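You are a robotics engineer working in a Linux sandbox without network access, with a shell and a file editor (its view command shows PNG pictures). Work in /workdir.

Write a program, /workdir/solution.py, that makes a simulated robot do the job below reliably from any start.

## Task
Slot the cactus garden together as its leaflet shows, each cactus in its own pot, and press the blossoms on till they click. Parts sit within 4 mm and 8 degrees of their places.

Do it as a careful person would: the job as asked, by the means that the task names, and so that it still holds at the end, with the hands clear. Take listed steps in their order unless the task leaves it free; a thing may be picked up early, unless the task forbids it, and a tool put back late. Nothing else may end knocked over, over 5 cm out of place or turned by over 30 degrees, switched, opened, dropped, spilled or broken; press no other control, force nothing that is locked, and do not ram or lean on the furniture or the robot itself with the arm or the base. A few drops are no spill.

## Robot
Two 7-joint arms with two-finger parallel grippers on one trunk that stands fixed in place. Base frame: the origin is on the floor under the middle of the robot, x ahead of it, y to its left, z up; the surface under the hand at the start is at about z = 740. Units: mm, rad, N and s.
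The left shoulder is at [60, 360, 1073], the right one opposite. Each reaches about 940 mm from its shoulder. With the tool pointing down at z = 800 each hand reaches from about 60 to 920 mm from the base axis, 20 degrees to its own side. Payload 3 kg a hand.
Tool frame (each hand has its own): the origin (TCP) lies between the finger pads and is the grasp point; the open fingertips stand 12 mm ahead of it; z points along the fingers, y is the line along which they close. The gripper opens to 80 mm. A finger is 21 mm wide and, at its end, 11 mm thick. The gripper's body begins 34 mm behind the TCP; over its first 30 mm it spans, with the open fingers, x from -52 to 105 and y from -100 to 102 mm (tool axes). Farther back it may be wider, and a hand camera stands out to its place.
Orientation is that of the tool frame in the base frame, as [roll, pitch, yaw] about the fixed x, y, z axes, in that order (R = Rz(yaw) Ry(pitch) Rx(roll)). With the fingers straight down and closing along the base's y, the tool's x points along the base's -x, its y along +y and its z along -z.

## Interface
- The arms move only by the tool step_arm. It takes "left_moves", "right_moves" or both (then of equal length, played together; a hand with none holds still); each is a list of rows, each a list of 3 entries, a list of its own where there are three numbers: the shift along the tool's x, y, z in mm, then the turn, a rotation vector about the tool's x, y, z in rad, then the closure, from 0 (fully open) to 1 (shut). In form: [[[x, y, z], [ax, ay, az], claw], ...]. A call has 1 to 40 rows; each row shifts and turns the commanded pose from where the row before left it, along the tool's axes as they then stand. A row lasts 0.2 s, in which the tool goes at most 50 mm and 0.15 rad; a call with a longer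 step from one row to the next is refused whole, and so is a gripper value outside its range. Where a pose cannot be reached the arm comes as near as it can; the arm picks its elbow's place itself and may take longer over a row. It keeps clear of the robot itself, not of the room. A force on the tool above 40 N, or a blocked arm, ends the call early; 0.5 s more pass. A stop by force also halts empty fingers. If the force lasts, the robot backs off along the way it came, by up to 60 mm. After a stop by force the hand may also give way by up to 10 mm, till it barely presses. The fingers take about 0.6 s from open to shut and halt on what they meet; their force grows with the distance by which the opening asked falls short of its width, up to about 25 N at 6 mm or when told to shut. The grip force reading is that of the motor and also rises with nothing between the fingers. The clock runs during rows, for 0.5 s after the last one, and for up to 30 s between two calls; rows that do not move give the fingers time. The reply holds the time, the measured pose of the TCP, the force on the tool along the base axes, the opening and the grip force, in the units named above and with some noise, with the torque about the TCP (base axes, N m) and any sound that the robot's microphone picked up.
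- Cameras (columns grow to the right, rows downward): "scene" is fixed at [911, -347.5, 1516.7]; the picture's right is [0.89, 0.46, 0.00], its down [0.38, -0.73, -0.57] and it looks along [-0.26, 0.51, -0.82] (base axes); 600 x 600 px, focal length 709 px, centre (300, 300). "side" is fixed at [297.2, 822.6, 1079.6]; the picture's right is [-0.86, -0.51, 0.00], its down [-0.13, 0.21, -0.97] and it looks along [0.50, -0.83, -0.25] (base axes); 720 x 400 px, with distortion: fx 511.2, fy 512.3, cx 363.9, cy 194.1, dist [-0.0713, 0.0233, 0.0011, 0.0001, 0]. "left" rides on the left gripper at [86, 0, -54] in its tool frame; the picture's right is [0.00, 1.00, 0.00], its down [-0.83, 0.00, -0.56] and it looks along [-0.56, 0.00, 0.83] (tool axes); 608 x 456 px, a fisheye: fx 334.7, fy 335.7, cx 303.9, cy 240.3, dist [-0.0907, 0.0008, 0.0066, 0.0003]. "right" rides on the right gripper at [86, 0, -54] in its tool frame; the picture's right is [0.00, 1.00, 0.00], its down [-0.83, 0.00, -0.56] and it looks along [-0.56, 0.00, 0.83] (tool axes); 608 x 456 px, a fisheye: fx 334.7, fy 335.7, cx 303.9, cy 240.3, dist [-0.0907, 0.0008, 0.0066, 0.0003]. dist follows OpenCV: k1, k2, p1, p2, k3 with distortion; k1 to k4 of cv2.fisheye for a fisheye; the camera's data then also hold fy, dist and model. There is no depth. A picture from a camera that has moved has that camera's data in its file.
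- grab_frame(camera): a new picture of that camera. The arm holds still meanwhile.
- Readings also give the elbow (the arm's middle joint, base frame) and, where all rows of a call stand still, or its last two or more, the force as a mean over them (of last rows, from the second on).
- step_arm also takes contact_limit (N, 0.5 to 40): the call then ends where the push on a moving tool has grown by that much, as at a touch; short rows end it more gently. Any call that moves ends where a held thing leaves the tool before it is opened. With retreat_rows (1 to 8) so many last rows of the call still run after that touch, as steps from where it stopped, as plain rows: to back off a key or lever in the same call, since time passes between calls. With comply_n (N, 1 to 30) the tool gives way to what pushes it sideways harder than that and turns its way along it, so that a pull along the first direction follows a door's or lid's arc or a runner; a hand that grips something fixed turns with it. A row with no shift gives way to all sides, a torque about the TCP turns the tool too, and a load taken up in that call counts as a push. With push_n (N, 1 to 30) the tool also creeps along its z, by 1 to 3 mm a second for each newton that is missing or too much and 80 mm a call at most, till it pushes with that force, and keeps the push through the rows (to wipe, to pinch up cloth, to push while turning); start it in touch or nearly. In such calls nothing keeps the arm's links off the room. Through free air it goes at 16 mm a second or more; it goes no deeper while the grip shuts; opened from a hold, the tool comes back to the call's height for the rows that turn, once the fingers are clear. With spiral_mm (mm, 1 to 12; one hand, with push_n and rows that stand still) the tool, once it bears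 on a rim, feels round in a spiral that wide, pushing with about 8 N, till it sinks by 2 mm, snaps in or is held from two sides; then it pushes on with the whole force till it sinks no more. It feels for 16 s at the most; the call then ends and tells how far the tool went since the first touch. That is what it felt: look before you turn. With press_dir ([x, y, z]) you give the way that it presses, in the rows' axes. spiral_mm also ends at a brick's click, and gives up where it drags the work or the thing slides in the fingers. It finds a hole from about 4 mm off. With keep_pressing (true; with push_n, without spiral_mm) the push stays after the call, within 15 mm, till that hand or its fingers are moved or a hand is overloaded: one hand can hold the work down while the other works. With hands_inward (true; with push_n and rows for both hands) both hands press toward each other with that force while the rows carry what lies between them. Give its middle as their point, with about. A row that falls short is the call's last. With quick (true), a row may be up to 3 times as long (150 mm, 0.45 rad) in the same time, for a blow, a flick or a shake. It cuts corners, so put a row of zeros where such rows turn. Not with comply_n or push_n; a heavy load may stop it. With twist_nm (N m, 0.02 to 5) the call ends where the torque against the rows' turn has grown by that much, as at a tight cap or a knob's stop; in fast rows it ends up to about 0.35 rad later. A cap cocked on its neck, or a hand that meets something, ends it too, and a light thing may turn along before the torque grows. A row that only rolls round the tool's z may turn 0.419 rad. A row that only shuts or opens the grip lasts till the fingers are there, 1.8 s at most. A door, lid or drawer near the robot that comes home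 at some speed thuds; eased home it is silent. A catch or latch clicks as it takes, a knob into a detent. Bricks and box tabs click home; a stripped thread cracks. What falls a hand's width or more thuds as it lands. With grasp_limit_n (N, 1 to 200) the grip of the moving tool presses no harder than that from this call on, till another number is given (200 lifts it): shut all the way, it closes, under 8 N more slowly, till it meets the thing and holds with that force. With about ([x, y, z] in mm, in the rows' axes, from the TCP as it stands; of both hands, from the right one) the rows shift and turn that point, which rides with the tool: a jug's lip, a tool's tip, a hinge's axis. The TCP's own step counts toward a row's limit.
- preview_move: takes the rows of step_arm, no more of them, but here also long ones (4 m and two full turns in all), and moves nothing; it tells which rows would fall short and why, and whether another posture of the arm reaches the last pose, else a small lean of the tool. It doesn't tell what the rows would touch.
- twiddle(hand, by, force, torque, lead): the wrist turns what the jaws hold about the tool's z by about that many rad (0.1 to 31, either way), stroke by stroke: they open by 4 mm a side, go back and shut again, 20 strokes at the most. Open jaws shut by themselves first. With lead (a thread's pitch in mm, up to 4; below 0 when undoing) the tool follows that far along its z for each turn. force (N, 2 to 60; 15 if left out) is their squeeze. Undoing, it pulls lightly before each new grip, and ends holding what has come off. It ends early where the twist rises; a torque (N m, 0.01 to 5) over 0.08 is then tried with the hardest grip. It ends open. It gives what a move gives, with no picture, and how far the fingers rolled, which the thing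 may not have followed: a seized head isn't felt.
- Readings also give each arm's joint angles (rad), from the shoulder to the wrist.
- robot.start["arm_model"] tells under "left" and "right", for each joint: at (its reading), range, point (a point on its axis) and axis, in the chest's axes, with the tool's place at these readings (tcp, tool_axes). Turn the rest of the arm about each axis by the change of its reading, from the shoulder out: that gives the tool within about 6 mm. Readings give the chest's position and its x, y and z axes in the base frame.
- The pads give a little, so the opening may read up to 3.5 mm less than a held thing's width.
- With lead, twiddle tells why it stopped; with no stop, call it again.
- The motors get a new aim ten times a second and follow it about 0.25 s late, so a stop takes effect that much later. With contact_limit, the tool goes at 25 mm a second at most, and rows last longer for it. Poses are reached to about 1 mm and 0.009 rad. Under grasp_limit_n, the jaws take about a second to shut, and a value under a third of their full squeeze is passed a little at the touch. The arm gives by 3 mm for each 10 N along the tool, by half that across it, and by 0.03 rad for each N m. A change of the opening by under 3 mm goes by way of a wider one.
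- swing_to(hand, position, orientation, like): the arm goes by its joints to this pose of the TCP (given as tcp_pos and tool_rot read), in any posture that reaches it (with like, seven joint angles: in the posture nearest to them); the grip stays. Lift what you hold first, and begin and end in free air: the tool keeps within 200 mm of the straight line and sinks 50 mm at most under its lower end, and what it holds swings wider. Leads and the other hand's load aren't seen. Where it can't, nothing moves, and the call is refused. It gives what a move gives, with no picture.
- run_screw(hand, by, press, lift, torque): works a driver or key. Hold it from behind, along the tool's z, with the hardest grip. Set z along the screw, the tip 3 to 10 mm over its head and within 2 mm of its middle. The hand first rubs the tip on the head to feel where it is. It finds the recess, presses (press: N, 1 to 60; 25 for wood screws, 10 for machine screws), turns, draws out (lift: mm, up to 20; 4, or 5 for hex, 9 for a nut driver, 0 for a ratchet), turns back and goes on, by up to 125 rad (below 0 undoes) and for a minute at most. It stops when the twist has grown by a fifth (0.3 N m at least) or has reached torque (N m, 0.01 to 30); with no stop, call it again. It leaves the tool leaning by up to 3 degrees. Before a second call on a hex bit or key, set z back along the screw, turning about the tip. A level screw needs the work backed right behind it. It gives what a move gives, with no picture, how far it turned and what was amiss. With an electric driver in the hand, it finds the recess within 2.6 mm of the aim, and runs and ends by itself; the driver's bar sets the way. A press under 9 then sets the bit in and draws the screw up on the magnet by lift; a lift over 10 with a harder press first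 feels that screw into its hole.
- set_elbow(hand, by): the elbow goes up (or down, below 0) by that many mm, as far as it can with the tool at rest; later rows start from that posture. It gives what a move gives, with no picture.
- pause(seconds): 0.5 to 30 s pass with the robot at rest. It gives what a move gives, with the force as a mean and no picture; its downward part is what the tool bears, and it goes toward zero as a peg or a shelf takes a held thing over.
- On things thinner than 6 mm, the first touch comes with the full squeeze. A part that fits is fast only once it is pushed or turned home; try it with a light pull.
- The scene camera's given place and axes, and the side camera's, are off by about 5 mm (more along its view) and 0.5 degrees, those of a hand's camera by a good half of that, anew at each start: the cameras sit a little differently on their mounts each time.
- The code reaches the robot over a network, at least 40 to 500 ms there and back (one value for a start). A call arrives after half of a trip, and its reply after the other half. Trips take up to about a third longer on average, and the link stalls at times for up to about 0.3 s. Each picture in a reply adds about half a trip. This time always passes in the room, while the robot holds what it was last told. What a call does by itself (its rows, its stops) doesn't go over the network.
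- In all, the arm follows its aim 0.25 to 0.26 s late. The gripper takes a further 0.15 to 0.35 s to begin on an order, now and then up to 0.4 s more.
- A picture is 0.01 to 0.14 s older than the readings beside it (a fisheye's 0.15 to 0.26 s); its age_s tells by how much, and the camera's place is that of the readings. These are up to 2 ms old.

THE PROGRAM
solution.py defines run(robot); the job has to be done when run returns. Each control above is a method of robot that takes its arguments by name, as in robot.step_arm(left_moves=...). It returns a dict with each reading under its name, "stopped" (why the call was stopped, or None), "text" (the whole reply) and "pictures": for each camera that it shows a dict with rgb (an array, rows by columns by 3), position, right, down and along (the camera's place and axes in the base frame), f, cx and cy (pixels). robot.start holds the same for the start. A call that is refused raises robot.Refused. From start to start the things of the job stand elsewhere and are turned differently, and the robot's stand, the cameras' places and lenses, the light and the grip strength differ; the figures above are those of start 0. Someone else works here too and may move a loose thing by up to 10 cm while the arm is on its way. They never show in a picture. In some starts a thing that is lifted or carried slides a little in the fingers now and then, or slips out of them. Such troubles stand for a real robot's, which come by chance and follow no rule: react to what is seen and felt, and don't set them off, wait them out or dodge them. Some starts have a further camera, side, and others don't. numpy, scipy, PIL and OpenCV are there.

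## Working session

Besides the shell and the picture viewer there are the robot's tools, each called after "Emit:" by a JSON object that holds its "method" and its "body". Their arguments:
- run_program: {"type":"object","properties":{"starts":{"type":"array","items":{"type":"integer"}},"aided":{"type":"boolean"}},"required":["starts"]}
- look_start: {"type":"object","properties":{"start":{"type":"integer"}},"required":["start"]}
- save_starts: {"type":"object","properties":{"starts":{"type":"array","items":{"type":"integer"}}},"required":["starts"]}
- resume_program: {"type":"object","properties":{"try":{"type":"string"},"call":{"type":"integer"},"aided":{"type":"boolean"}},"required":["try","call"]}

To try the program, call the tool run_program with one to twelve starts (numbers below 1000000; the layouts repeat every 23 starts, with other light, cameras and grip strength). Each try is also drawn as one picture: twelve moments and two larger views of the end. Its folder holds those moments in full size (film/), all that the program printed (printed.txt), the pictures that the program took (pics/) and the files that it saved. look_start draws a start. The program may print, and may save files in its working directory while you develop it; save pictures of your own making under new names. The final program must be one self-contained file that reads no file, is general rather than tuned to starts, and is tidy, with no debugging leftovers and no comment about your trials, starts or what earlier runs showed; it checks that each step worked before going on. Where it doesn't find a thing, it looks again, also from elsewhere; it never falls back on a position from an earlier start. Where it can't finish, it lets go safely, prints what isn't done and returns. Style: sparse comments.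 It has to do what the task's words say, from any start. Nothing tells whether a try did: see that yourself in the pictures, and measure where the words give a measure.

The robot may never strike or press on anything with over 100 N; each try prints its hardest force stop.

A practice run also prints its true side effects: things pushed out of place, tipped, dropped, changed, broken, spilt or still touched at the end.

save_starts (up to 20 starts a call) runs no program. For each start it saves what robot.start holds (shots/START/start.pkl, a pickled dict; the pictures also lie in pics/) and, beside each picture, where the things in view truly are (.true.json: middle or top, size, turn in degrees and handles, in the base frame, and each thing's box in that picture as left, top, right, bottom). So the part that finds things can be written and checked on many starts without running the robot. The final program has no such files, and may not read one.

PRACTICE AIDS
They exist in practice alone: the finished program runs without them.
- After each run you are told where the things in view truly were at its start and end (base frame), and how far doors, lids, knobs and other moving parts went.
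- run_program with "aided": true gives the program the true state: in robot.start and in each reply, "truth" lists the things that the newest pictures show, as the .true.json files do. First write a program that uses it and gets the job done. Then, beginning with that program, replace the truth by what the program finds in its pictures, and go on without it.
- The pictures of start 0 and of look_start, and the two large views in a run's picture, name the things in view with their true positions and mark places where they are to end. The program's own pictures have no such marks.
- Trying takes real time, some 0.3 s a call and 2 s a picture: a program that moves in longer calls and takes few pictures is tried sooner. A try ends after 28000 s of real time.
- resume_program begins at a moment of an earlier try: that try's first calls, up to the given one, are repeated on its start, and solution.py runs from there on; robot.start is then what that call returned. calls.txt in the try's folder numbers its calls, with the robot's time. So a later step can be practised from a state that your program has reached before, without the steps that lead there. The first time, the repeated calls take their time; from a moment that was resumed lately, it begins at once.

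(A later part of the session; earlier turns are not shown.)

```bash
cd /workdir; sed -n 1,260p src/h_work.py
```

```text
# ---------------------------------------------------------------- keeping the things in view

SLID = np.r_[4, 0.5, 4, np.radians([1.5, 8, 1.5])]
NUDGED = np.r_[6, 6, 0.5, np.radians([0.3, 0.3, 4])]
ASKEW = np.r_[3, 3, 4, np.radians([5, 6, 4])]
FALLEN = spread(4, 7)
BORNE_OUT, PLAINLY_SEEN = 0.2, 0.27


class Watcher(Survey):
    def viewpoints(self, arm, targets, poses, axis):
        """Hand poses whose camera sees each thing's points, clear of the other hand's poses; the best first."""
        other, space, boxes = self.other(arm), self.space(), arm.boxes
        spheres = np.vstack([other.spheres()] + [other.spheres(T) for T in poses if other.slack(T)])
        centre, rated = np.mean([points.mean(0) for points in targets.values()], 0), []
        for azimuth, elevation, distance in lattice(range(0, 360, 20), (20, 30, 42, 58), (170, 215, 270, 340)):
            T = self.view(arm, centre, azimuth, elevation, distance)
            if arm.slack(T) < 10:
                continue
            own = arm.spheres(T)
            if apart(own, spheres) > 25 and self.wall_room(own) > 30 and space.hand_room(T, arm.width) > 20:
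                camera, hands = T @ arm.mount.pose, [(other.pose, other.boxes), (T, boxes)]
                shares = np.array([1 - hidden(camera[:3, 3], points, hands, self.scene, thing).mean()
                                   for thing, points in targets.items()])
                sight = np.prod(shares * np.minimum(shares, 0.4)) ** (1 / len(shares))
                sight *= 0.3 ** sum(np.linalg.norm(camera[:3, 3] - place) < 80 for place in self.blind)
                rated.append((sight * (0.2 + abs(camera[:3, 2] @ axis)) / distance, T))
        return [T for _, T in sorted(rated, key=lambda r: -r[0])]

    def watch(self, arm, things, place, axis, poses=()):
        """Brings the arm's camera to where it sees the things near that place, if it can along the axis."""
        targets = {}
        for thing in things:
            points = act(thing.pose, thing.shape.edges[:, :3])
            distance = np.linalg.norm(points - place, axis=1)
            near = points[distance < max(45, np.sort(distance)[20])]
            targets[thing] = near[::len(near) // 40 + 1]
        return any(self.travel(arm, T) for T in self.viewpoints(arm, targets, list(poses), axis)[:24:2])

    def track(self, pictures, *things):
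        """Updates the things, and what they stand on, from pictures taken near them."""
        for thing in things:
            if thing.carrier in self.arms:
                sagged = [shift(*-sag * thing.carrier.pose[2, :3]) for sag in (7, 14, 21)]
                line_up(pictures, [thing], self.scene, thing.carrier.slip, SLID, sagged)
                continue
            family = ancestors(thing)
            line_up(pictures, family, self.scene, family[-1].link, ASKEW if family[-1].strayed else NUDGED)
            for member in family[-2::-1]:
                line_up(pictures, [member], self.scene, member.link, ASKEW if member is thing else member.link.sigma)
        everything = list(dict.fromkeys(t for thing in things for t in ancestors(thing)))
        self.fit(pictures, everything)
        for thing in everything:
            if not thing.carrier:
                thing.link.set(thing.link.pose)
        keep(self, pictures)

    def confirm(self, pictures, *things, least=BORNE_OUT):
        """Tracks the things; raises Trouble if one of them isn't to be seen where it was thought to be."""
        family = [t for thing in things for t in ancestors(thing)]
        links = [t.link for t in family] + [arm.slip for arm in self.arms]
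        before = [(link.pose, link.mean) for link in links]
        self.track(pictures, *things)
        log("  agree", np.array([agreement(pictures, [thing], self.scene, 0.3) for thing in things]))
        missing = [thing for thing in things if agreement(pictures, [thing], self.scene, 0.3) < least]
        for thing in missing:
            thing.missing = True
        if missing:
            self.blind += [picture.pose[:3, 3] for picture in pictures]
            for link, (pose, mean) in zip(links, before):
                link.pose, link.mean = pose, mean
            raise Trouble("the %s is not to be seen in its place" % missing[0].name)

    def whereabouts(self, pictures, thing, centre):
        """The best fits of a thing that may have been moved or have fallen: (quality, pose), the best first."""
        shape, around = thing.shape, scattered(shift(*centre[:2], self.table), (170, 170))
        known = [thing.pose] + [T for T in (thing.origin, thing.aim) if T is not None and thing.strayed]
        results = self.try_places(pictures, thing, known, ASKEW if shape.falls else STANDING)
        if results[0][0] < 0.45:
            guesses = [tumbled(shape, around @ fall) for fall in shape.falls] or [around]
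            for quality, pose in self.seek(pictures, thing, guesses, FALLEN if shape.falls else STANDING, bool(shape.falls)):
                alike = [pose @ turn("z", a) for a in range(0, 360, 2 * shape.guise or 180)]
                results.append((quality * (0.95 if thing.strayed else 0.8), min(alike, key=lambda T: gap(thing.pose, T)[1])))
        return sorted(results, key=lambda r: -r[0])

    def relocate(self, pictures, thing, asides=()):
        """Finds the thing anew, in the pictures or else in further ones along the table. Returns whether it could."""
        def moved(pose):
            return thing.strayed or np.greater(gap(thing.pose, pose), (6, 12)).any()

        for aside in (None, *asides):
            centre = np.r_[thing.pose[:2, 3], self.table + 20] + (aside or 0) * self.things["base"].pose[:3, 1]
            pictures = pictures if aside is None else self.overview(centre, 380)
            results = self.whereabouts(pictures, thing, centre)
            quality, pose = results[0]
            log("  look for", thing.name, aside, np.array([r[0] for r in results[:6]]), pose[:3, 3], round(leaning(pose)))
            if thing.shape.falls and quality > 0.17 and (moved(pose) or quality < PLAINLY_SEEN):
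                pictures = pictures + self.overview(act(pose, thing.shape.hull).mean(0), 220)
                results = self.try_places(pictures, thing, [pose for _, pose in results[:5]], FALLEN * 0.6)
                quality, pose = results[0]
                log("  closer", np.array([r[0] for r in results[:6]]), pose[:3, 3], round(leaning(pose)))
            if quality > PLAINLY_SEEN and moved(pose):
                thing.strayed = bool(thing.shape.falls)
                thing.put(pose, spread(1.5, 2) if thing.strayed else AT_REST)
            elif quality > PLAINLY_SEEN:
                thing.put(pose, carrier=thing.carrier)
            keep(self, pictures)
            if quality > PLAINLY_SEEN:
                compare(self, self.robot.truth, [thing.name])
                return True
        return False

    def look_for(self, thing):
        """Searches for the thing, before it for what it stood on, and after it for what it may have struck."""
        def doubtful(other, least):
            return other.carrier not in self.arms and agreement(pictures, [other], self.scene, 0.5) < least

        pictures = self.overview(np.r_[thing.pose[:2, 3], self.table + 30])
        for carrier in ancestors(thing)[:0:-1]:
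            if doubtful(carrier, BORNE_OUT):
                self.relocate(pictures, carrier, [0])
        if not self.relocate(pictures, thing, (0, 200, -200)) and thing.strayed:
            raise Lost("the %s is not to be found" % thing.name)
        thing.missing = False
        for other in sorted(self.scene, key=lambda t: len(t.chain)) if thing.strayed else ():
            if len(other.shape.edges) and gap(other.pose, thing.pose)[0] < 200 and doubtful(other, 0.15):
                self.relocate(pictures, other)

    def look_in_hand(self, arm):
        """Finds how a part has come to lie in the fingers."""
        part, observer = arm.held, self.other(arm)
        self.travel(arm, raised(arm.pose, max(0, self.table + 200 - arm.pose[2, 3])))
        pictures = [self.picture(arm)]
        for axis in (arm.pose[:3, 1], arm.pose[:3, 0]):
            pictures += [self.picture(observer)] if self.watch(observer, [part], arm.pose[:3, 3], axis) else []
        pads = arm.pose @ turn("x", 90)
        guesses = scattered(pads, (35, 35)) @ inv(pads) @ part.pose
        results = self.try_places(pictures, part, [part.pose], FALLEN) + self.seek(pictures, part, [guesses], FALLEN, True)
        quality, pose = max(results, key=lambda r: r[0])
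        log("  in hand", np.array([r[0] for r in results]), between(part.pose, pose) * DEG)
        keep(self, pictures)
        part.missing = False
        if quality > BORNE_OUT:
            arm.hold(part, pose)
        else:
            self.set_down(arm)

    def set_down(self, arm):
        """Puts the held part back where it came from, or else where there's most room, and lets go."""
        part, space, base = arm.held, self.space(), self.things["base"].pose
        floor, grip, spots = Space([t for t in self.scene if t is not part], -np.inf), inv(arm.pose) @ part.pose, []
        lowest = act(DOWN @ grip, part.shape.hull)[:, 2].min()
        for x, y, angle in lattice(range(-90, 121, 30), range(-300, 301, 30), (0, 45, 90, 135)):
            T = raised(base @ shift(x, y) @ turn("z", angle) @ DOWN, max(-lowest, 14))
            spots.append((floor.room(T @ grip, part.shape.boxes), T))
        for T in [part.origin @ inv(grip)] + [T for _, T in sorted(spots, key=lambda s: -s[0])[:40]]:
            if space.hand_room(T, arm.width + SPARE) > 1 and arm.slack(T) and self.travel(arm, raised(T, 50)):
                arm.move(T, 5, contact_limit=4)
                arm.held, part.missing, part.strayed = None, True, True
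                part.put(part.pose)
                arm.grip(min(arm.width + SPARE, 80))
                arm.move(raised(arm.pose, 60), 10, contact_limit=15)
                raise Trouble("the %s had to be set down" % part.name)
        raise Lost("there's no room to set down the " + part.name)


# ---------------------------------------------------------------- handling the parts


class Builder(Watcher):
    def approach(self, plan, opening):
        """Brings the hand over the part, looking at it on the way. Returns the hand's pose on the part."""
        arm, part = plan.arm, plan.job.part
        T, before = part.pose @ plan.grasp, part.pose
        self.park(self.other(arm), [T, raised(T, 100), plan.target])
        arm.grip(80)
        axis = T[:3, 1] if leaning(part.pose) < 45 else Z
        pictures = [self.picture(arm)] if self.watch(arm, [part], T[:3, 3], axis) else []
        if pictures:
            self.confirm(pictures, part)
        arm.grip(opening)
        if not self.travel(arm, raised(part.pose @ plan.grasp, 55)):
            arm.shunned.append(part.pose @ plan.grasp)
            raise Trouble("no way to the " + part.name)
        latest = self.picture(arm)
        self.confirm([latest], part)
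        self.track(pictures + [latest], part)
        log(" pick", between(before, part.pose) * DEG, [agreement([p], [part], self.scene).round(2).item() for p in pictures + [latest]])
        return part.pose @ plan.grasp

    def slide(self, plan):
        """Draws a pot along the table with the fingertips pressed on its soil."""
        arm, part = plan.arm, plan.job.part
        T = self.approach(plan, 0)
        arm.move(raised(T, 8), 15, contact_limit=6) and arm.move(raised(T, -6), 1.5, contact_limit=3)
        log(" touch", (arm.reading - T)[:3, 3])
        if gap(T, arm.reading)[0] > 4:
            arm.shunned.append(T)
            raise Trouble("the fingers missed the top of the " + part.name)
        start = arm.pose
        end = shift(*(plan.target - T)[:2, 3]) @ start
        arm.run([start] * 2 + straight(start, end, 4), push_n=4, press_dir=(-start[2, :3]).tolist())
        arm.arrive(arm.reading)
        part.put(shift(*(arm.pose - start)[:2, 3]) @ part.pose)
        arm.move(raised(arm.pose, 55), 10)
        before = part.pose
        self.confirm([self.picture(arm)], part)
        log(" slid", between(before, part.pose) * DEG, sound(arm))

    def pick(self, plan):
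        arm, part = plan.arm, plan.job.part
        T = self.approach(plan, min(plan.width + SPARE, 80))
        flat = np.ptp(act(part.pose, part.shape.hull)[:, 2]) < 12
        T = raised(T, -3 * flat)  # the fingertips feel for what a flat part lies on
        if not (arm.move(raised(T, 30), 15) and arm.move(T, 5, contact_limit=6)):
            short = (arm.reading - T)[2, 3]
            log(" short by", (arm.reading - T)[:3, 3], sound(arm))
            if short > 2.5 + 3 * flat:
                arm.shunned.append(T)
                raise Trouble("the fingers met something at the " + part.name)
            T = raised(T, short + (0.6 if flat else 2))
        arm.run([T] * 2)
        if not arm.close_on(part, plan.width):
            arm.shunned.append(T)
            raise Trouble("missed the " + part.name)
        part.origin, part.aim, part.clicked = part.pose, None, False
        arm.hold(part, part.pose)
        up = part.pose[:3, 2] if leaning(part.pose) < 20 else Z
        if not arm.move(shift(*up * 25) @ arm.pose, 5, contact_limit=10):
            raise Trouble("the %s did not come free" % part.name)
        arm.move(raised(arm.pose, 25), 20)
        self.check_turn(arm)

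    def check_turn(self, arm):
        """A pot or blossom may have turned as the fingers closed on it."""
        part = arm.held
        if part.shape.guise:
            places, before = [part.pose @ turn("z", f * part.shape.guise) for f in np.linspace(-0.53, 0.53, 9)], part.pose
            sigma = np.r_[np.array([0.16, 0.16, 0.06]) * part.shape.height, np.radians([2, 2, 6])]
            results = self.try_places([self.picture(arm)], part, places, sigma)
            arm.hold(part, results[0][1])
            log(" in hand", arm.width, between(before, part.pose) * DEG, np.array([r[0] for r in results[:5]]))

    def meetings(self, giver, taker, grasp):
        """Poses of the giving hand, over the table, at which the other can come at the part; the best first."""
        space, base, rated = self.space(), self.things["base"].pose, []
        across = inv(giver.pose) @ giver.held.pose @ grasp
        for i, rotation in enumerate(Rotation.random(1500, random_state=0).as_matrix()):
            T = shift(base[0, 3] - 70, base[1, 3] * (i % 2), self.table + (220, 260, 300)[i % 3])
            T[:3, :3] = rotation
            poses, upward = [(giver, T), (taker, T @ across)], max(T[2, 2], (T @ across)[2, 2])
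            poses += [(arm, U @ shift(z=-100)) for arm, U in poses]
            if upward < 0.3 and all(arm.slack(U) > 12 for arm, U in poses):
                a, b = giver.spheres(T), taker.spheres(T @ across)
                margin = min([apart(a[11:18], b), apart(a, b[11:18]), self.wall_room(a), self.wall_room(b)]
                             + [space.hand_room(U, 80, 50) for _, U in poses]
                             + [space.room(T @ inv(giver.pose) @ giver.held.pose, giver.held.shape.boxes, 50)])
                if margin > 35:
                    rated.append((30 * upward + T[2, 3] / 10 - min([arm.slack(U) for arm, U in poses] + [25]), T))
        return [T for _, T in sorted(rated, key=lambda r: r[0])]
```

```bash
cd /workdir; sed -n 261,520p src/h_work.py; cat exp/dbg.py exp/e6.py
```

```text
    def hand_over(self, plan):
        """The planned hand takes the part from the other in the air."""
        taker, giver, part = plan.arm, self.other(plan.arm), plan.job.part
        self.park(taker)
        if not any(self.travel(giver, T) for T in self.meetings(giver, taker, plan.grasp)[:10]):
            raise Trouble("the hands find no place to meet")
        taker.grip(80)
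        T, pictures = part.pose @ plan.grasp, [self.picture(giver)]
        for axis in (T[:3, 1], T[:3, 0]):
            pictures += [self.picture(taker)] if self.watch(taker, [part], T[:3, 3], axis) else []
        self.confirm(pictures, part)
        log(" meeting", between(np.eye(4), giver.slip.pose) * DEG)
        planner = Planner(self, plan.job)
        if planner.taking(planner.held[0])(plan) == np.inf:
            raise Trouble("the %s has shifted in the hand" % part.name)
        taker.grip(min(plan.width + SPARE, 80))
        if not self.travel(taker, part.pose @ plan.grasp @ shift(z=-100)):
            taker.shunned.append(plan.target)
            raise Trouble("no way to the other hand")
        try:
            taker.move(part.pose @ plan.grasp @ shift(z=-45), 15, contact_limit=6)
            taker.run([taker.pose] * 2)
            giver.run([giver.pose])
            self.confirm(pictures[1:] + [self.picture(giver), self.picture(taker)], part)
            T = part.pose @ plan.grasp
            if not (taker.move(T @ shift(z=-30), 10, contact_limit=6) and taker.move(T, 5, contact_limit=4)
                    and taker.run([T] * 2) and taker.close_on(part, plan.width)):
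                log(" short by", between(T, taker.reading) * DEG, sound(taker))
                taker.shunned.append(plan.target)
                raise Trouble("the %s hand did not get hold of the %s" % (taker.side, part.name))
        except Trouble:
            taker.grip(min(plan.width + SPARE, 80))
            taker.move(taker.pose @ shift(z=-90), 15, contact_limit=15)
            raise
        pose, giver.held = part.pose, None
        taker.hold(part, pose)
        giver.grip(min(giver.width + SPARE, 80))
        giver.move(giver.pose @ shift(z=-100), 10, contact_limit=15)
        taker.run([taker.pose])
        self.park(giver, [plan.target])
        self.check_turn(taker)

    def aim(self, plan, height, lead=None):
        """The hand's pose that holds the part so high over its seat."""
        job, attitude = plan.job, plan.ending if lead is None else lead
        return job.host.pose @ plan.seat @ shift(z=height) @ attitude @ inv(job.part.pose) @ plan.arm.pose

    def place(self, plan):
        job, arm, observer = plan.job, plan.arm, self.other(plan.arm)
        job.part.aim = job.host.pose @ plan.seat
        if not self.travel(arm, self.aim(plan, plan.entry + 25)):
            self.park(observer, [plan.target])
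            if not self.travel(arm, self.aim(plan, plan.entry + 25)):
                arm.shunned.append(plan.target)
                raise Trouble("no way to the place of the " + job.part.name)
        for _ in range(2):
            self.hover(plan)
            mark(self, "hover " + job.part.name, plan)
            if not arm.reaches(self.aim(plan, 0)):
                log(" observer away")
                self.park(observer, [plan.target])
            if self.insert(plan):
                return self.release(plan)
            arm.move(self.aim(plan, plan.entry + 12, job.lead), 10)
        arm.shunned.append(plan.target)
        raise Trouble("the %s won't go in" % job.part.name)

    def hover(self, plan):
        """Lines the part up just over its place, by both cameras."""
        job, arm, observer = plan.job, plan.arm, self.other(plan.arm)
        place = act(job.host.pose @ plan.seat, job.depth * Z)
        poses = [raised(arm.pose, h) for h in (60, -plan.entry / 2, -plan.entry - 20)]
        watching = self.watch(observer, [job.part, job.host], place, arm.pose[:3, 1], poses)
        for look in range(5):
            pictures = [self.picture(a) for a in [arm] + [observer] * watching]
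            self.confirm(pictures, job.part, job.host)
            log(" slip", between(np.eye(4), arm.slip.pose) * DEG, "off", between(job.host.pose @ plan.seat, job.part.pose) * DEG, watching)
            start, target = arm.pose, self.aim(plan, plan.entry + (3 if look else 5), job.lead)
            if not (arm.move(target, 10, contact_limit=8) and arm.run([target] * 2)):
                arm.shunned.append(plan.target)
                raise Trouble("the %s hand can't line up the %s" % (arm.side, job.part.name))
            if look and np.less(gap(start, target), (4.5, 2.5)).all():
                return

    def insert(self, plan):
        """Lowers the part; where it meets an edge on the way, it tries a little to each side."""
        job, arm = plan.job, plan.arm
        axes, start = (job.host.pose @ plan.seat)[:3, :3], arm.pose
        ends = [self.aim(plan, 1, job.lead)] * (job.lead is not None) + [self.aim(plan, -3)]
        for offset in job.offsets if job.depth else job.offsets[:1]:
            sunk = max(0, (start - arm.pose)[:3, 3] @ axes[:, 2] - 2.5)
            above = shift(*axes @ (offset - sunk * Z)) @ start
            way = [shift(*axes[:, 2] * 2.5) @ arm.pose, above, above] if offset.any() else [start]
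            for T in ends:
                way += straight(way[-1], shift(*axes @ offset) @ T, 1.2 if job.depth < 30 else 2.5, 0.004)
            arm.run(way, contact_limit=4)
            left = (arm.reading - ends[-1])[:3, 3] @ axes[:, 2] - 3
            log(" insert", offset[:2], left, bool(arm.reply["stopped"]), sound(arm))
            if job.clicks and not job.part.clicked and left < PEG - 2:
                arm.move(shift(*axes @ (offset - 4 * Z)) @ ends[-1], 1.2, contact_limit=14)
                log(" press", (arm.reading - ends[-1])[:3, 3] @ axes[:, 2] - 3, sound(arm))
            if job.part.clicked if job.clicks else left < 2.5:
                return True
            if offset.any() and (start - arm.reading)[:3, 3] @ axes[:, 2] < 0.8:
                break
        return False

    def release(self, plan):
        job, arm, part = plan.job, plan.arm, plan.job.part
        arm.held, part.strayed = None, False
        part.put(job.host.pose @ plan.seat, PLAY if job.depth else AT_REST, job.host)
        arm.grip(release_opening(plan))
        arm.move(raised(arm.pose, 50), 10)
        self.confirm([self.picture(a) for a in self.arms], part, least=PLAINLY_SEEN)
        log(" placed", between(job.host.pose @ plan.seat, part.pose) * DEG)

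    def recover(self):
        """After a mishap the hands rise clear of the things, and what's missing is looked for."""
        for arm in self.arms:
            arm.run([arm.pose] * 3)
            if self.space().hand_room(arm.pose, arm.width) < 15:
                arm.move(raised(arm.pose, 50), 10, contact_limit=15)
            if not arm.held and self.space().hand_room(arm.pose, 80) > 5:
                arm.grip(80)
        for thing in self.scene:
            if thing.missing and thing.carrier in self.arms:
                self.look_in_hand(thing.carrier)
            elif thing.missing:
                self.look_for(thing)

    def seated(self, job):
        part, middle = job.part, shift(z=job.part.shape.height / 2)
        if part.carrier in self.arms or part.missing:
            return False
        pose = inv(job.host.pose) @ part.pose @ middle
        gaps = np.array([gap(job.seat @ turn("z", angle) @ middle, pose) for angle in job.turns])
        return part.clicked and gaps[0, 0] < 6 if job.clicks else (gaps < job.tolerance).all(1).any()

    def advance(self, job, early):
        """Takes the part one stage on; if it's early, only towards a better grasp. Returns whether there was one."""
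        part, planner = job.part, Planner(self, job, early)
        barred = any(t.carrier is part for t in self.scene) or any(t.strayed for t in ancestors(job.host))
        plan = not barred and planner.plan() or None
        log(part.name, describe(plan, self), "HELD" * len(planner.held))
        relay = not barred and (planner.held or part.strayed) and planner.relay(plan.cost if plan else np.inf)
        if relay: log("  relay", describe(relay[0], self) if not planner.held else "", "|", describe(relay[1], self))
        if planner.held:
            if relay:
                self.hand_over(relay[1])
            elif plan:
                self.place(plan)
            else:
                self.set_down(part.carrier)
        elif relay:
            self.pick(relay[0])
        elif not plan or early and plan.job is job:
            return False
        elif plan.width:
            self.pick(plan)
        else:
            job.slides -= 1
            self.slide(plan)
        return True

    def install(self, job, early=False):
        """Works on the job till it's done or there's no way on."""
        troubles, mended = 0, 0
        for _ in range(30):
            try:
                if mended < troubles:
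                    self.recover()
                    mended = troubles
                if self.seated(job):
                    job.part.strayed = False
                    return job.part.put(job.part.pose, PLAY, job.host)
                if not self.advance(job, early):
                    return
            except Trouble as trouble:
                troubles += 1
                if isinstance(trouble, Lost) or troubles > 10:
                    raise
                print("Trying again:", trouble); log("TROUBLE", trouble)
                mark(self, "trouble")
        raise Lost("too many tries with the " + job.part.name)

    def make_way(self, job, halves):
        """Stands the cactus half that keeps the hand from a pot in the fence's empty block."""
        half = min(halves, key=lambda other: gap(other.part.pose, job.part.pose)[0])
        options = []
        for y in (70, -70):
            aside = Job(half.part, self.things["fence block"], shift(0, y, 6), SLOT_DEPTH, half.grasps)
            aside.tolerance, plans = (8, 10), Planner(self, aside).direct()
            with supposing([aside]):
                plan = plans and Planner(self, job).plan()
            options += [(plans[0].cost + plan.cost, y, aside)] if plan else []
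        if options:
            self.install(min(options)[2])
            self.install(job)

    def build(self, steps):
        """Always works on the first step that isn't done."""
        for job in 2 * sorted(steps[1], key=lambda job: job.seat[1, 3] == 0):
            self.install(job, early=True)
        for _ in range(len(steps) + 6):
            jobs = next(filter(None, ([job for job in jobs if not self.seated(job)] for jobs in steps)), None)
            if not jobs and self.inspect([job for jobs in steps for job in jobs]):
                return
            for job in 2 * easiest_order(self, jobs or []):
                if self.seated(job): continue
                self.install(job)
                compare(self, self.robot.truth, [job.part.name, 'base'])
                mark(self, job.part.name + ' done')
            for job in jobs or []:
                if job.stops and not self.seated(job):
                    self.make_way(job, steps[2] + steps[3])

    def inspect(self, jobs):
        """Looks the garden over from several sides. Returns whether all the jobs are done."""
        pictures = self.overview(act(self.things["base"].pose, 60 * Z), 270)
        self.track(pictures, self.things["base"])
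        for job in jobs:
            line_up(pictures, [job.part], self.scene, job.part.link, ASKEW)
            share = agreement(pictures, [job.part], self.scene, 0.3)
            log(" inspect", job.part.name, share, between(job.host.pose @ job.seat, job.part.pose) * DEG)
            if share < BORNE_OUT:
                self.relocate(pictures, job.part)
        keep(self, pictures)
        return all(map(self.seated, jobs))

    def withdraw(self):
        """Lets go of what's still held and takes the hands clear."""
        for arm in self.arms:
            with contextlib.suppress(Trouble, self.robot.Refused):
                if arm.held:
                    self.set_down(arm)
            with contextlib.suppress(Trouble, self.robot.Refused):
                if self.things and self.space().hand_room(arm.pose, arm.width) < 15:
                    arm.move(raised(arm.pose, 50), 10, contact_limit=15)
                if self.things:
                    self.park(arm)


def run(robot):
    builder, steps = Builder(robot), []
    try:
        builder.survey()
        steps = leaflet_steps(builder.things)
        builder.build(steps)
    except (Trouble, robot.Refused) as trouble:
        print("Can't go on:", trouble)
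    builder.withdraw()
    left = [job.part.name for jobs in steps for job in jobs if not builder.seated(job)] if steps else ["everything"]
    print("Not done: " + ", ".join(left) if left else "The cactus garden is complete.")


import pickle, time, os, traceback
np.set_printoptions(precision=2, suppress=True, linewidth=200)
DEG = np.r_[1, 1, 1, 57.3, 57.3, 57.3]
CALLS = [0]
def log(*a):
    with open('log.txt', 'a') as f: print(file=f, *[round(float(x), 2) if isinstance(x, (float, np.floating)) else np.array(x, float) if isinstance(x, tuple) else x for x in a])
TRUE = {'base': 'garden base', 'fence': 'picket fence', 'sign': 'yellow sign'}
def true_name(n):
    if n.startswith(('broad', 'pegged')) and 'rack' not in n: return n + ' cactus half'
    if n.startswith('blossom'): return 'pink blossom'
    return TRUE.get(n, n)
def compare(cell, truth, names=None):
    if not truth: return
    out = []
    for t in cell.scene:
        c = [x for x in truth if x['name'] == true_name(t.name)]
        if not c or names and t.name not in names: continue
        h = t.shape.boxes[:, 1, 2].max()
        p = act(t.pose, np.array([0, 0, h / 2]))
        if leaning(t.pose) > 5:
            x = min(c, key=lambda x: np.linalg.norm(p - x['centre']))
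            out.append('%s %s lean %.0f true %s at %s' % (t.name, np.round(p - x['centre'], 1), leaning(t.pose), x['tilt'], x['centre'])); continue
        x = min(c, key=lambda x: np.linalg.norm(p - x['centre']))
        m = 60 if 'blossom' in t.name else 180
        out.append('%s %s %.1f%s' % (t.name, np.round(p - x['centre'], 1), (heading(t.pose) - x['yaw'] - 90 + m / 2) % m - m / 2, ' tilt %d' % x['tilt'] if x['tilt'] else ''))
    log('; '.join(out))
_shapes = {}
def shape_for(n):
    n = 'leaflet' if 'leaflet' in n else 'blossom' if 'blossom' in n else n
    if n not in _shapes:
        _shapes[n] = (board_shape() if n == 'base' else neighbour_shape() if n == 'other kit' else leaflet_shape() if n == 'leaflet' else block_shape(36, 230, 16) if n == 'fence block'
            else block_shape(210, 80, 22) if n == 'broad rack' else block_shape(170, 116, 22) if n == 'pegged rack'
            else plate_shape(n, 'white', 10) if n == 'fence' else plate_shape(n, 'yellow', 10) if n == 'sign' else blossom_shape() if n == 'blossom'
            else pot_shape(n.split()[0]) if n.endswith('pot') else plate_shape(n, n.split()[1], 24))
    return _shapes[n]
def link_state(l): return (l.pose, l.mean, l.sigma)
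def link_from(s):
    l = Link(s[1], s[2]); l.pose = s[0]; return l
def state_of(cell):
    key = {id(t): n for n, t in cell.things.items()}
    key.update({id(a): a.side for a in cell.arms})
    return dict(things={n: (link_state(t.link), key.get(id(t.carrier))) for n, t in cell.things.items()},
                flags={n: (t.origin, t.aim, t.missing, t.strayed, t.clicked) for n, t in cell.things.items()},
                arms=[dict(link=link_state(a.link), slip=link_state(a.slip), mount=link_state(a.mount), opening=a.opening, held=key.get(id(a.held)),
                           reply={k: v for k, v in a.reply.items() if k != 'pictures'}) for a in cell.arms],
                table=cell.table, wall=cell.wall, call=CALLS[0])
def restore(cell, s):
    cell.things = {n: Thing('leaflet' if 'leaflet' in n else n, shape_for(n)) for n in s['things']}
    by = dict(cell.things, left=cell.arms[0], right=cell.arms[1])
    for n, (l, c) in s['things'].items():
        cell.things[n].link, cell.things[n].carrier = link_from(l), by.get(c)
    for n, fl in s.get('flags', {}).items():
        t = cell.things[n]; t.origin, t.aim, t.missing, t.strayed, t.clicked = fl
    for a, d in zip(cell.arms, s['arms']):
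        a.link, a.slip, a.mount, a.opening, a.held, a.reply = link_from(d['link']), link_from(d['slip']), link_from(d['mount']), d['opening'], by.get(d['held']), d['reply']
    cell.table, cell.wall = s['table'], s['wall']
def mark(cell, name, plan=None):
    s = state_of(cell); s['name'] = name
    if plan: s['plan'] = dict(arm=plan.arm.side, grasp=plan.grasp, width=plan.width, seat=plan.seat, ending=plan.ending, stop=plan.job.depth == 0)
    pickle.dump(s, open('mark_%04d.pkl' % CALLS[0], 'wb'))
    log('#%d %s t=%.0f cpu=%.0f' % (CALLS[0], name, max(a.reply['t'] for a in cell.arms), time.process_time()))
def keep(cell, pictures):
    s = state_of(cell)
    s['pics'] = [dict(data={k: v for k, v in p.data.items()}, hand=link_state(p.chain[0]), now=any(p.chain[0] is a.link for a in cell.arms), arm=int(p.chain[1] is cell.arms[1].mount), hands=p.hands) for p in pictures]
    pickle.dump(s, open('fit_%04d.pkl' % CALLS[0], 'wb'))
class Counted:
    def __init__(s, robot, start=None):
        s.robot, s.Refused, s.start, s.last, s.truth = robot, robot.Refused, start or robot.start, None, robot.start.get('truth')
        s.seen = {}
        pickle.dump(s.start, open('start.pkl', 'wb'))
    def __getattr__(s, name):
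        def call(**k):
            CALLS[0] += 1
            s.last = r = getattr(s.robot, name)(**k)
            s.truth = r.get('truth') or s.truth
            for t in r.get('truth') or []:
                key = t['name']
                if key == 'pink blossom':
                    known = s.seen.setdefault(key, [])
                    if not any(np.linalg.norm(np.array(o['centre']) - t['centre']) < 3 for o in known):
                        known.append(t)
                        with open('moves.txt', 'a') as f: f.write('%d %s %s yaw %s tilt %s\n' % (CALLS[0], key, t['centre'], t['yaw'], t['tilt']))
                    continue
                old = s.seen.get(key)
                if old is None or np.linalg.norm(np.array(old['centre']) - t['centre']) > 3 or abs(old['tilt'] - t['tilt']) > 5:
                    s.seen[key] = t
                    with open('moves.txt', 'a') as f: f.write('%d %s %s yaw %s tilt %s%s\n' % (CALLS[0], key, t['centre'], t['yaw'], t['tilt'], '' if old else ' FIRST'))
            for a in getattr(s, 'cell', None).arms if s.__dict__.get('cell') else ():
                c = [t for t in r.get('truth') or [] if a.held and t['name'] == true_name(a.held.name)]
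                if c and a.side + '_tcp_pos' in r:
                    T = shift(*r[a.side + '_tcp_pos']); T[:3, :3] = Rotation.from_euler('xyz', r[a.side + '_tool_rot']).as_matrix()
                    p = min((act(inv(T), np.array(t['centre'])) for t in c), key=np.linalg.norm)
                    old = s.seen.get('hand' + a.side)
                    if old and old[0] is a.slip and np.linalg.norm(p - old[1]) > 3: log('  TRUE SLIDE', CALLS[0], a.held.name, p - old[1], r[a.side + '_gripper_width'])
                    if not old or old[0] is not a.slip or np.linalg.norm(p - old[1]) > 3: s.seen['hand' + a.side] = (a.slip, p)
            with open('replies.txt', 'a') as f:
                rows = k.get('left_moves') or k.get('right_moves') or []
                f.write('%d %s %s n=%d %s\n   %s\n' % (CALLS[0], name, 'L' if 'left_moves' in k else 'R' if 'right_moves' in k else '', len(rows), {a: b for a, b in k.items() if 'moves' not in a}, r['text'].replace('\n', ' | ')))
            return r
        return call
def resumed(robot, folder, call, cls=None):
    start = pickle.load(open('/workdir/runs/%s/start.pkl' % folder, 'rb'))
    cell = (cls or Builder)(Counted(robot, start))
    f = '/workdir/runs/%s/mark_%04d.pkl' % (folder, call)
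    s = pickle.load(open(f if os.path.exists(f) else f.replace('mark_', 'fit_'), 'rb'))
    restore(cell, s); CALLS[0] = call
    return cell, s
def plan_from(cell, job, s):
    p = s['plan']
    return Plan(0, job, cell.arms[p['arm'] == 'right'], p['grasp'], p['width'], p['seat'], p['ending'])
def describe(p, c):
    if p is None: return 'NONE'
    job = p.job
    T = job.host.pose @ p.seat @ p.ending @ p.grasp; sp = c.space(job.part)
    r0 = min(sp.hand_room(raised(job.part.pose @ p.grasp, h), p.width + SPARE) for h in (0, 12, 25, 45)); r1 = min(sp.hand_room(raised(T, h), release_opening(p)) for h in (0, 12, 25, 45))
    return '%s w%d t%d y%d e%d/%d r%d,%d s%d,%d c%.0f' % (p.arm.side[0], p.width, np.degrees(np.arccos(-T[2, 2])), heading(T @ DOWN), gap(p.ending, np.eye(4))[1], p.ending[2, 3], r0, r1, p.arm.slack(job.part.pose @ p.grasp), p.arm.slack(T), p.cost) + (' SLIDE %s' % (inv(job.host.pose) @ job.part.pose - job.seat)[:2, 3].round().astype(int).__neg__() if not p.width else ' @%s/%d' % (job.seat[:2, 3].astype(int), heading(job.seat)) if job.depth == 0 else '')
def sound(arm):
    return ' '.join(l for l in arm.reply['text'].split('\n') if not l.startswith(('left', 'right', 'chest', 't:', 'stopped', 'truth')))[:200]
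def DEBUG_APART(arm, target):
    import gc
    cell = [o for o in gc.get_objects() if isinstance(o, Cell)][0]
    a, b, o = arm.angles, arm.joints.posture(target), cell.other(arm).spheres()
    return np.array([apart(arm.joints.spheres(a + f * (b - a)), o) for f in np.linspace(0, 1, 6)]).round(), np.degrees(b).round()
_run, _Builder = run, Builder
def run(robot):
    import resource
    global Builder
    robot = Counted(robot)
    class Builder(_Builder):
        def survey(self):
            robot.cell = self
            keep(self, super().survey())
            compare(self, robot.start.get('truth'))
            mark(self, 'surveyed')
        def place(self, plan):
            arm, part = plan.arm, plan.job.part
            kind = [k for k in TODO if k in part.name]
            if kind:
                TODO.remove(kind[0])
                f = RNG.uniform(0.25, 0.9); goal = self.aim(plan, plan.entry + 25)
                T = arm.pose.copy() if f < 0.5 else goal.copy()
                T[:3, 3] = (1 - f) * arm.pose[:3, 3] + f * goal[:3, 3] + RNG.normal(size=3) * 10
                T[2, 3] = max(arm.pose[2, 3], goal[2, 3]) + RNG.uniform(0, 25)
                while self.space().room(raised(T @ inv(arm.pose) @ part.pose, -10), part.shape.boxes) < 12 or self.space().hand_room(T, 80) < 15: T = raised(T, 10)
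                ok = self.travel(arm, T)
                log('INJECT', part.name, ok, T[:3, 3])
                arm.opening = min(80, arm.width + 10)
                robot.step_arm(**arm.rows([arm.pose] * 5))
                arm.grip(0)
            super().place(plan)
    RNG = np.random.default_rng(int(abs(robot.start['left_tcp_pos'][0] * robot.start['right_tcp_pos'][1]) * 10) + SEED)
    TODO = list(DROPS(RNG))
    try:
        _run(robot)
    except Exception as e:
        log(traceback.format_exc()); print('FAILED', repr(e)[:200])
    print('calls', CALLS[0], 'rss', resource.getrusage(0).ru_maxrss // 1000, 'cpu', round(time.process_time()))
SEED = 0
def DROPS(rng): return []
```

```bash
cd /workdir; cat tools/plans.py tools/offline.py; echo; cat /tmp/pl_a.txt /tmp/pl_b.txt | cut -c1-1500 | head -40
```

```text
exec(open('/workdir/tools/offline.py').read())
def log(*a): pass
def simulate(c, only_pots=False, thresh=9):
    th=c.things; groups=leaflet_steps(th); out=[]; worst=0
    f=th['fence']
    def rooms(d): return min(map(int,d.split(' r')[1].split()[0].split(','))) if d!='NONE' else -9
    worst=30
    for j in [groups[1][i] for i in (0,2,1,0,2,1)]:
        for k in range(3):
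            later=[t for t in c.scene if t is not f and not (t.carrier is th['base'] and t.name.endswith('pot'))]+[Thing('f',f.shape,th['base'].pose@groups[0][0].seat)]
            p=Planner(c,j,True).plan()
            if not p or p.job.depth: break
            d=describe(p,c); worst=min(worst,rooms(d))
            out.append('PRE '+p.job.part.name[0]+': '+d); p.job.part.put(p.job.host.pose@p.seat,carrier=th['base'] if p.width else None)
    for g in groups[:2] if only_pots else groups:
        for j in easiest_order(c,g):
            for k in range(4):
                p=Planner(c,j).plan(); d=describe(p,c); worst=min(worst,rooms(d))
                if not p or p.job is not j or rooms(d)<5: out.append(j.part.name+': '+d)
                j.part.put(j.host.pose@(p.seat if p else j.seat))
                if not p or p.job is j: break
    return worst,out
if __name__=='__main__':
    for n in map(int,sys.argv[2:]):
        c=fake_cell(n); t0=time.time()
        w,out=simulate(c,sys.argv[1]=='pots')
        print(n,'%.0fs'%(time.time()-t0),'W',w,' | '.join(out),flush=True)
exec(open('/workdir/tools/dev.py').read())
def fake_cell(n, cls=None):
    c=(cls or Builder)(Fake(f'/workdir/shots/{n}/start.pkl')); T={}
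    for t in truth(n): T.setdefault(t['name'],[]).append(t)
    def P(t):
        lean=t['tilt']
        return shift(*t['centre'])@turn('z',t['yaw']+90)@turn('y',lean if 'pegged tall' in t['name'] else 0)@shift(z=-t['size'][2]/2)
    for name in ['base','fence','sign']+[k+' '+x for k in ('broad','pegged') for x in CACTI]+[x+' pot' for x in POCKETS]:
        if true_name(name) in T: c.things[name]=Thing(name,shape_for(name),P(T[true_name(name)][0]))
        else: print('missing',name)
    sh=blossom_shape()
    for i,t in enumerate(T['pink blossom']): c.things['blossom %d'%i]=Thing('blossom %d'%i,sh,P(t)@turn('z',-90))
    c.things['fence block']=Thing('fence block',shape_for('fence block'),c.things['fence'].pose@shift(z=-6))
    c.things['broad rack']=Thing('broad rack',shape_for('broad rack'),c.things['broad paddle'].pose@shift(-25,0,-4))
    c.things['pegged rack']=Thing('pegged rack',shape_for('pegged rack'),c.things['pegged paddle'].pose@turn('z',-90)@shift(-50,0,-4))
    pics=[c.picture(a,c.robot.start['pictures'][a.side]) for a in c.arms]
    c.find_leaflets(pics,c.things['base'])
    if n!=10:
        y=c.things['leaflet'].pose[1,3]; y=min((-15,35,85,135),key=lambda a:abs(a-y))
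        for i,k in enumerate(('leaflet','other leaflet')): c.things[k].put(shift(851,y-640*i,744)@turn('y',-60))
        c.wall=shift(1046,0,744); c.things['other kit'].put(shift(851,y-640,740))
    return c

0 72s W 3 PRE b: l w53 t8 y180 e0/0 r10,11 s18,41 c12 @[-36  68]/0 | PRE c: r w0 t24 y160 e0/0 r16,16 s19,33 c25 SLIDE [-25 -25] | cream pot: r w53 t23 y-178 e9/3 r8,4 s12,41 c18 | blossom 0: l w22 t0 y-90 e0/0 r4,7 s46,64 c6 | blossom 1: l w22 t0 y-30 e0/0 r3,10 s45,58 c5 | blossom 2: l w22 t0 y-90 e0/0 r4,10 s25,47 c5 | sign: l w66 t51 y180 e0/0 r5,4 s42,23 c11
1 53s W 3 PRE b: r w0 t21 y-11 e0/0 r17,15 s30,33 c17 SLIDE [ 21 -77] | PRE c: l w53 t21 y-150 e0/0 r8,8 s26,25 c21 @[-36 -68]/29 | PRE o: l w0 t15 y-37 e0/0 r12,23 s24,22 c17 SLIDE [ -9 -34] | orange pot: l w53 t0 y0 e0/0 r3,8 s14,43 c12 | blossom 0: l w22 t0 y-90 e0/0 r4,7 s17,56 c7 | blossom 1: r w22 t0 y149 e0/0 r4,10 s59,32 c5 | blossom 2: r w22 t0 y89 e0/0 r4,10 s56,48 c5 | sign: r w66 t51 y180 e0/0 r5,4 s14,22 c13
2 60s W -9 PRE b: r w0 t24 y41 e0/0 r12,14 s31,29 c39 SLIDE [-9 34] | PRE b: r w67 t0 y29 e0/0 r4,11 s15,35 c33 @[-36  68]/0 | PRE b: l w53 t0 y29 e0/0 r11,11 s53,53 c24 @[-36  68]/29 | PRE c: l w0 t24 y-118 e0/0 r13,17 s25,26 c17 SLIDE [-18 -30] | PRE c: r w53 t8 y180 e0/0 r10,11 s24,50 c11 @[-36 -68]/0 | blue pot: l w53 t25 y177 e13/5 r13,2 s55,51 c21 | orange pot: NONE | pegged round: r w5 t8 y179 e0/24 r29,4 s41,29 c7 | blossom 0: r w22 t0 y89 e0/0 r4,7 s61,16 c7 | blossom 1: r w22 t0 y149 e0/0 r4,10 s55,39 c5 | blossom 2: r w22 t0 y89 e0/0 r4,10 s57,52 c5 | sign: r w66 t51 y180 e0/0 r5,4 s32,16 c12
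3 32s W 3 PRE b: l w67 t29 y-33 e0/0 r4,12 s19,27 c24 @[-36  68]/15 | cream pot: l w53 t0 y-3 e0/0 r4,9 s9,38 c14 | blossom 0: l w22 t0 y-93 e0/0 r4,7 s19,58 c7 | blossom 1: r w22 t0 y146 e0/0 r4,10 s56,22 c6 | blossom 2: r w22 t8 y86 e0/0 r3,9 s53,48 c9 | sign: l w66 t51 y177 e0/0 r5,4 s22,29 c10
4 46s W 3 PRE c: r w53 t15 y0 e0/0 r5,13 s18,46 c23 @[-36 -68]/0 | PRE o: l w0 t24 y130 e0/0 r15,17 s24,23 c25 SLIDE [-10 -34] | PRE o: l w56 t22 y-156 e0/0 r8,6 s34,25 c18 @[-36  14]/15 | cream pot: r w53 t15 y1 e0/0 r5,4 s44,50 c16 | blue pot: r w53 t0 y1 e0/0 r4,3 s15,28 c16 | blossom 0: r w22 t0 y90 e0/0 r4,7 s55,27 c6 | blossom 1: r w22 t0 y150 e0/0 r4,10 s60,45 c5 | blossom 2: r w22 t0 y90 e0/0 r4,10 s59,56 c5
12 62s W 2 PRE c: l w53 t15 y150 e0/0 r9,7 s17,17 c30 @[-36 -68]/-29 | blue pot: r w53 t8 y0 e0/0 r4,13 s28,14 c12 | cream pot: l w53 t15 y-179 e13/5 r10,2 s32,43 c20 | blossom 0: l w22 t0 y-90 e0/0 r4,7 s28,56 c6 | blossom 1: r w22 t0 y149 e0/0 r4,10 s55,32 c5 | blossom 2: l w22 t0 y-90 e0/0 r4,10 s28,28 c5 | sign: r w66 t53 y180 e0/0 r5,4 s25,21 c11
13 46s W 4 PRE c: r w53 t21 y-178 e0/0 r8,8 s23,26 c21 @[-36 -68]/0 | PRE o: l w0 t24 y139 e0/0 r14,17 s29,27 c15 SLIDE [-16 -53] | blossom 0: l w22 t0 y-88 e0/0 r4,7 s24,58 c6 | blossom 1: r w22 t0 y151 e0/0 r4,10 s56,33 c5 | blossom 2: r w22 t0 y91 e0/0 r4,10 s59,48 c5 | sign: r w66 t51 y-178 e0/0 r5,4 s25,19 c11
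14 43s W -9 PRE b: r w51 t7 y-167 e0/0 r4,10 s15,23 c28 @[-36  68]/89 | PRE c: l w53 t8 y163 e0/0 r8,10 s18,33 c20 @[-36 -82]/-15 | PRE c: l w53 t0 y-17 e0/0 r12,12 s44,46 c17 @[-36 -68]/-15 | PRE c: l w53 t0 y-17 e0/0 r12,12 s46,46 c17 @[-36 -68]/-15 | PRE c: l w53 t0 y-17 e0/0 r12,12 s46,46 c17 @[-36 -68]/-15 | PRE c: l w53 t0 y-17 e0/0 r12,12 s46,46 c17 @[-36 -68]/-15 | PRE c: l w53 t0 y-17 e0/0 r12,12 s46,46 c17 @[-36 -68]/-15 | cream pot: l w53 t0 y-17 e0/0 r12,12 s46,46 c17 @[-36 -68]/-15 | cream pot: l w53 t0 y-17 e0/0 r12,12 s46,46 c17 @[-36 -68]/-15 | cream pot: l w53 t0 y-17 e0/0 r12,12 s46,46 c17 @[-36 -68]/-15 | cream pot: l w53 t0 y-17 e0/0 r12,12 s46,46 c17 @[-36 -68]/-15 | orange pot: l w53 t8 y178 e0/0 r9,4 s5,47 c19 | blossom 0: l w22 t0 y-92 e0/0 r4,7 s24,56 c6 | blossom 1: r w22 t0 y-32 e0/0 r4,10 s56,24 c5 | blossom 2: r w22 t0 y72 e0/0 r4,10 s59,50 c5 | sign: NONE
15 48s W 2 PRE b: r w67 t8 y-162 e0/0 r4,12 s23,25 c23 @[-36  68]/-15 | PRE c: r w0 t25 y119 e0/0 r17,17 s28,40 c22 SLIDE [-17 -52] | PRE c: r w53 t8 y-177 e0/0 r10,11 s22,47 c17 @[-36 -68]/0 | PRE o: l w0 t15 y29 e0/0 r10,12 s22,28 c27 SLIDE [-18  -9] | orange pot: l w53 t0 y3 e0/0 r2,8 s5,33 c21 | pegged round: r w5 t8 y2 e0/24 r14,4 s31,32 c7 | blossom 0: r w22 t0 y92 e0/0 r4,7 s61,19 c7 | blossom 1: r w22 t0 y-27 e0/0 r4,10 s56,39 c5 | blossom 2: r w22 t0 y92 e0/0 r4,10 s56,50 c5 | sign: l w66 t51 y-177 e0/2 r4,5 s15,23 c12
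16 46s W 2 PRE b: r w67 t15 y-157 e0/0 r5,8 s23,36 c37 @[-36  68]/-15 | PRE b: l w53 t8 y-150 e0/0 r7,7 s53,57 c28 @[-36  68]/29 | PRE c: l w53 t15 y180 e0/0 r9,9 s19,29 c13 @[-36 -68]/0 | PRE o: l w0 t15 y-41 e0/0 r12,17 s27,26 c13 SLIDE [ -5 -19] | blue pot: l w53 t25 y177 e13/5 r13,2 s52,52 c26 | orange pot: l w53 t0 y0 e0/0 r4,8 s17,47 c8 | blossom 0: l w22 t8 y-90 e0/0 r3,7 s16,61 c11 | blossom 1: r w22 t0 y149 e0/0 r4,10 s56,22 c5 | blossom 2: r w22 t0 y89 e0/0 r4,10 s59,42 c5 | sign: r w66 t51 y180 e0/0 r5,4 s20,44 c11
Traceback (most recent call last):
  File "/workdir/tools/plans.py", line 25, in <module>
    c=fake_cell(n); t0=time.time()
  File "<string>", line 20, in fake_cell
KeyError: 'other leaflet'
```

```bash
cd /workdir; diff <(grep -n "slack" /tmp/src_025/g_jobs.py) <(grep -n "slack" src/g_jobs.py); ls /tmp/*.txt; cat tools/lg.sh tools/tl.sh tools/rp.sh tools/build.sh
```

```text
1,3c1,3
< 169:        slack = room > 0.5 and arm.slack(T) and min(arm.slack(T), arm.slack(raised(T, rise)))
< 170:        if not slack or self.cell.wall_room(arm.spheres(T)) < 15:
< 173:        return 60 / room ** 2 + 8 / room + 100 / (min(slack, 25) + 3) - 4.6 + 8 * failures
---
> 200:        slack = room > 0.5 and arm.slack(T) and min(arm.slack(T), arm.slack(raised(T, rise)))
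> 201:        if not slack or self.cell.wall_room(arm.spheres(T)) < 15:
> 204:        return 60 / room ** 2 + 8 / room + 100 / (min(slack, 25) + 3) - 4.6 + 8 * failures
/tmp/o.txt
/tmp/o1.txt
/tmp/o2.txt
/tmp/pl_a.txt
/tmp/pl_b.txt
#!/bin/bash
# condensed log
for r in "$@"; do echo "== $r"; grep -v -E '^(leaflet|base \[|  File|    |Traceback|  agree|$| slip|#.*hover)' /workdir/runs/$r/log.txt | cut -c1-${W:-170}; done
#!/bin/bash
# tl.sh run pattern lines: log from the first match on
echo "=== $1"; grep -v -E '^(leaflet|base \[|  File|    |Traceback|$)' /workdir/runs/$1/log.txt | sed -n "/$2/,\$p" | cut -c1-${W:-170} | awk '!seen[$0]++' | head -${3:-40}
#!/bin/bash
# rp.sh run from to: condensed replies
python3 - "$@" <<'PY'
import sys,re
L=open('/workdir/runs/%s/replies.txt'%sys.argv[1]).read().split('\n')
for h,r in zip(L[::2],L[1::2]):
    n=int(h.split()[0])
    if not int(sys.argv[2])<=n<=int(sys.argv[3]): continue
    side='left' if ' L ' in h or "'hand': 'left'" in h else 'right' if ' R ' in h or "'hand': 'right'" in h else None
    h=re.sub(r"\{'hand.*",side or '',h)
    parts=[p.strip() for p in r.split('|')]
    keep=[p.split(': ',1)[1] for p in parts if side and p.startswith(tuple(side+k for k in ('_tcp','_tool','_force','_gripper','_finger')))]
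    print(h,*keep,*[p[:230] for p in parts if not p.startswith(('left','right','t:','chest','taken','truth'))])
PY
#!/bin/bash
# build.sh [extra files]: solution.py = src/*.py + extras
cd /workdir; cat src/*.py "$@" > solution.py; python3 -c "import ast;ast.parse(open('solution.py').read())" && wc -l solution.py
```

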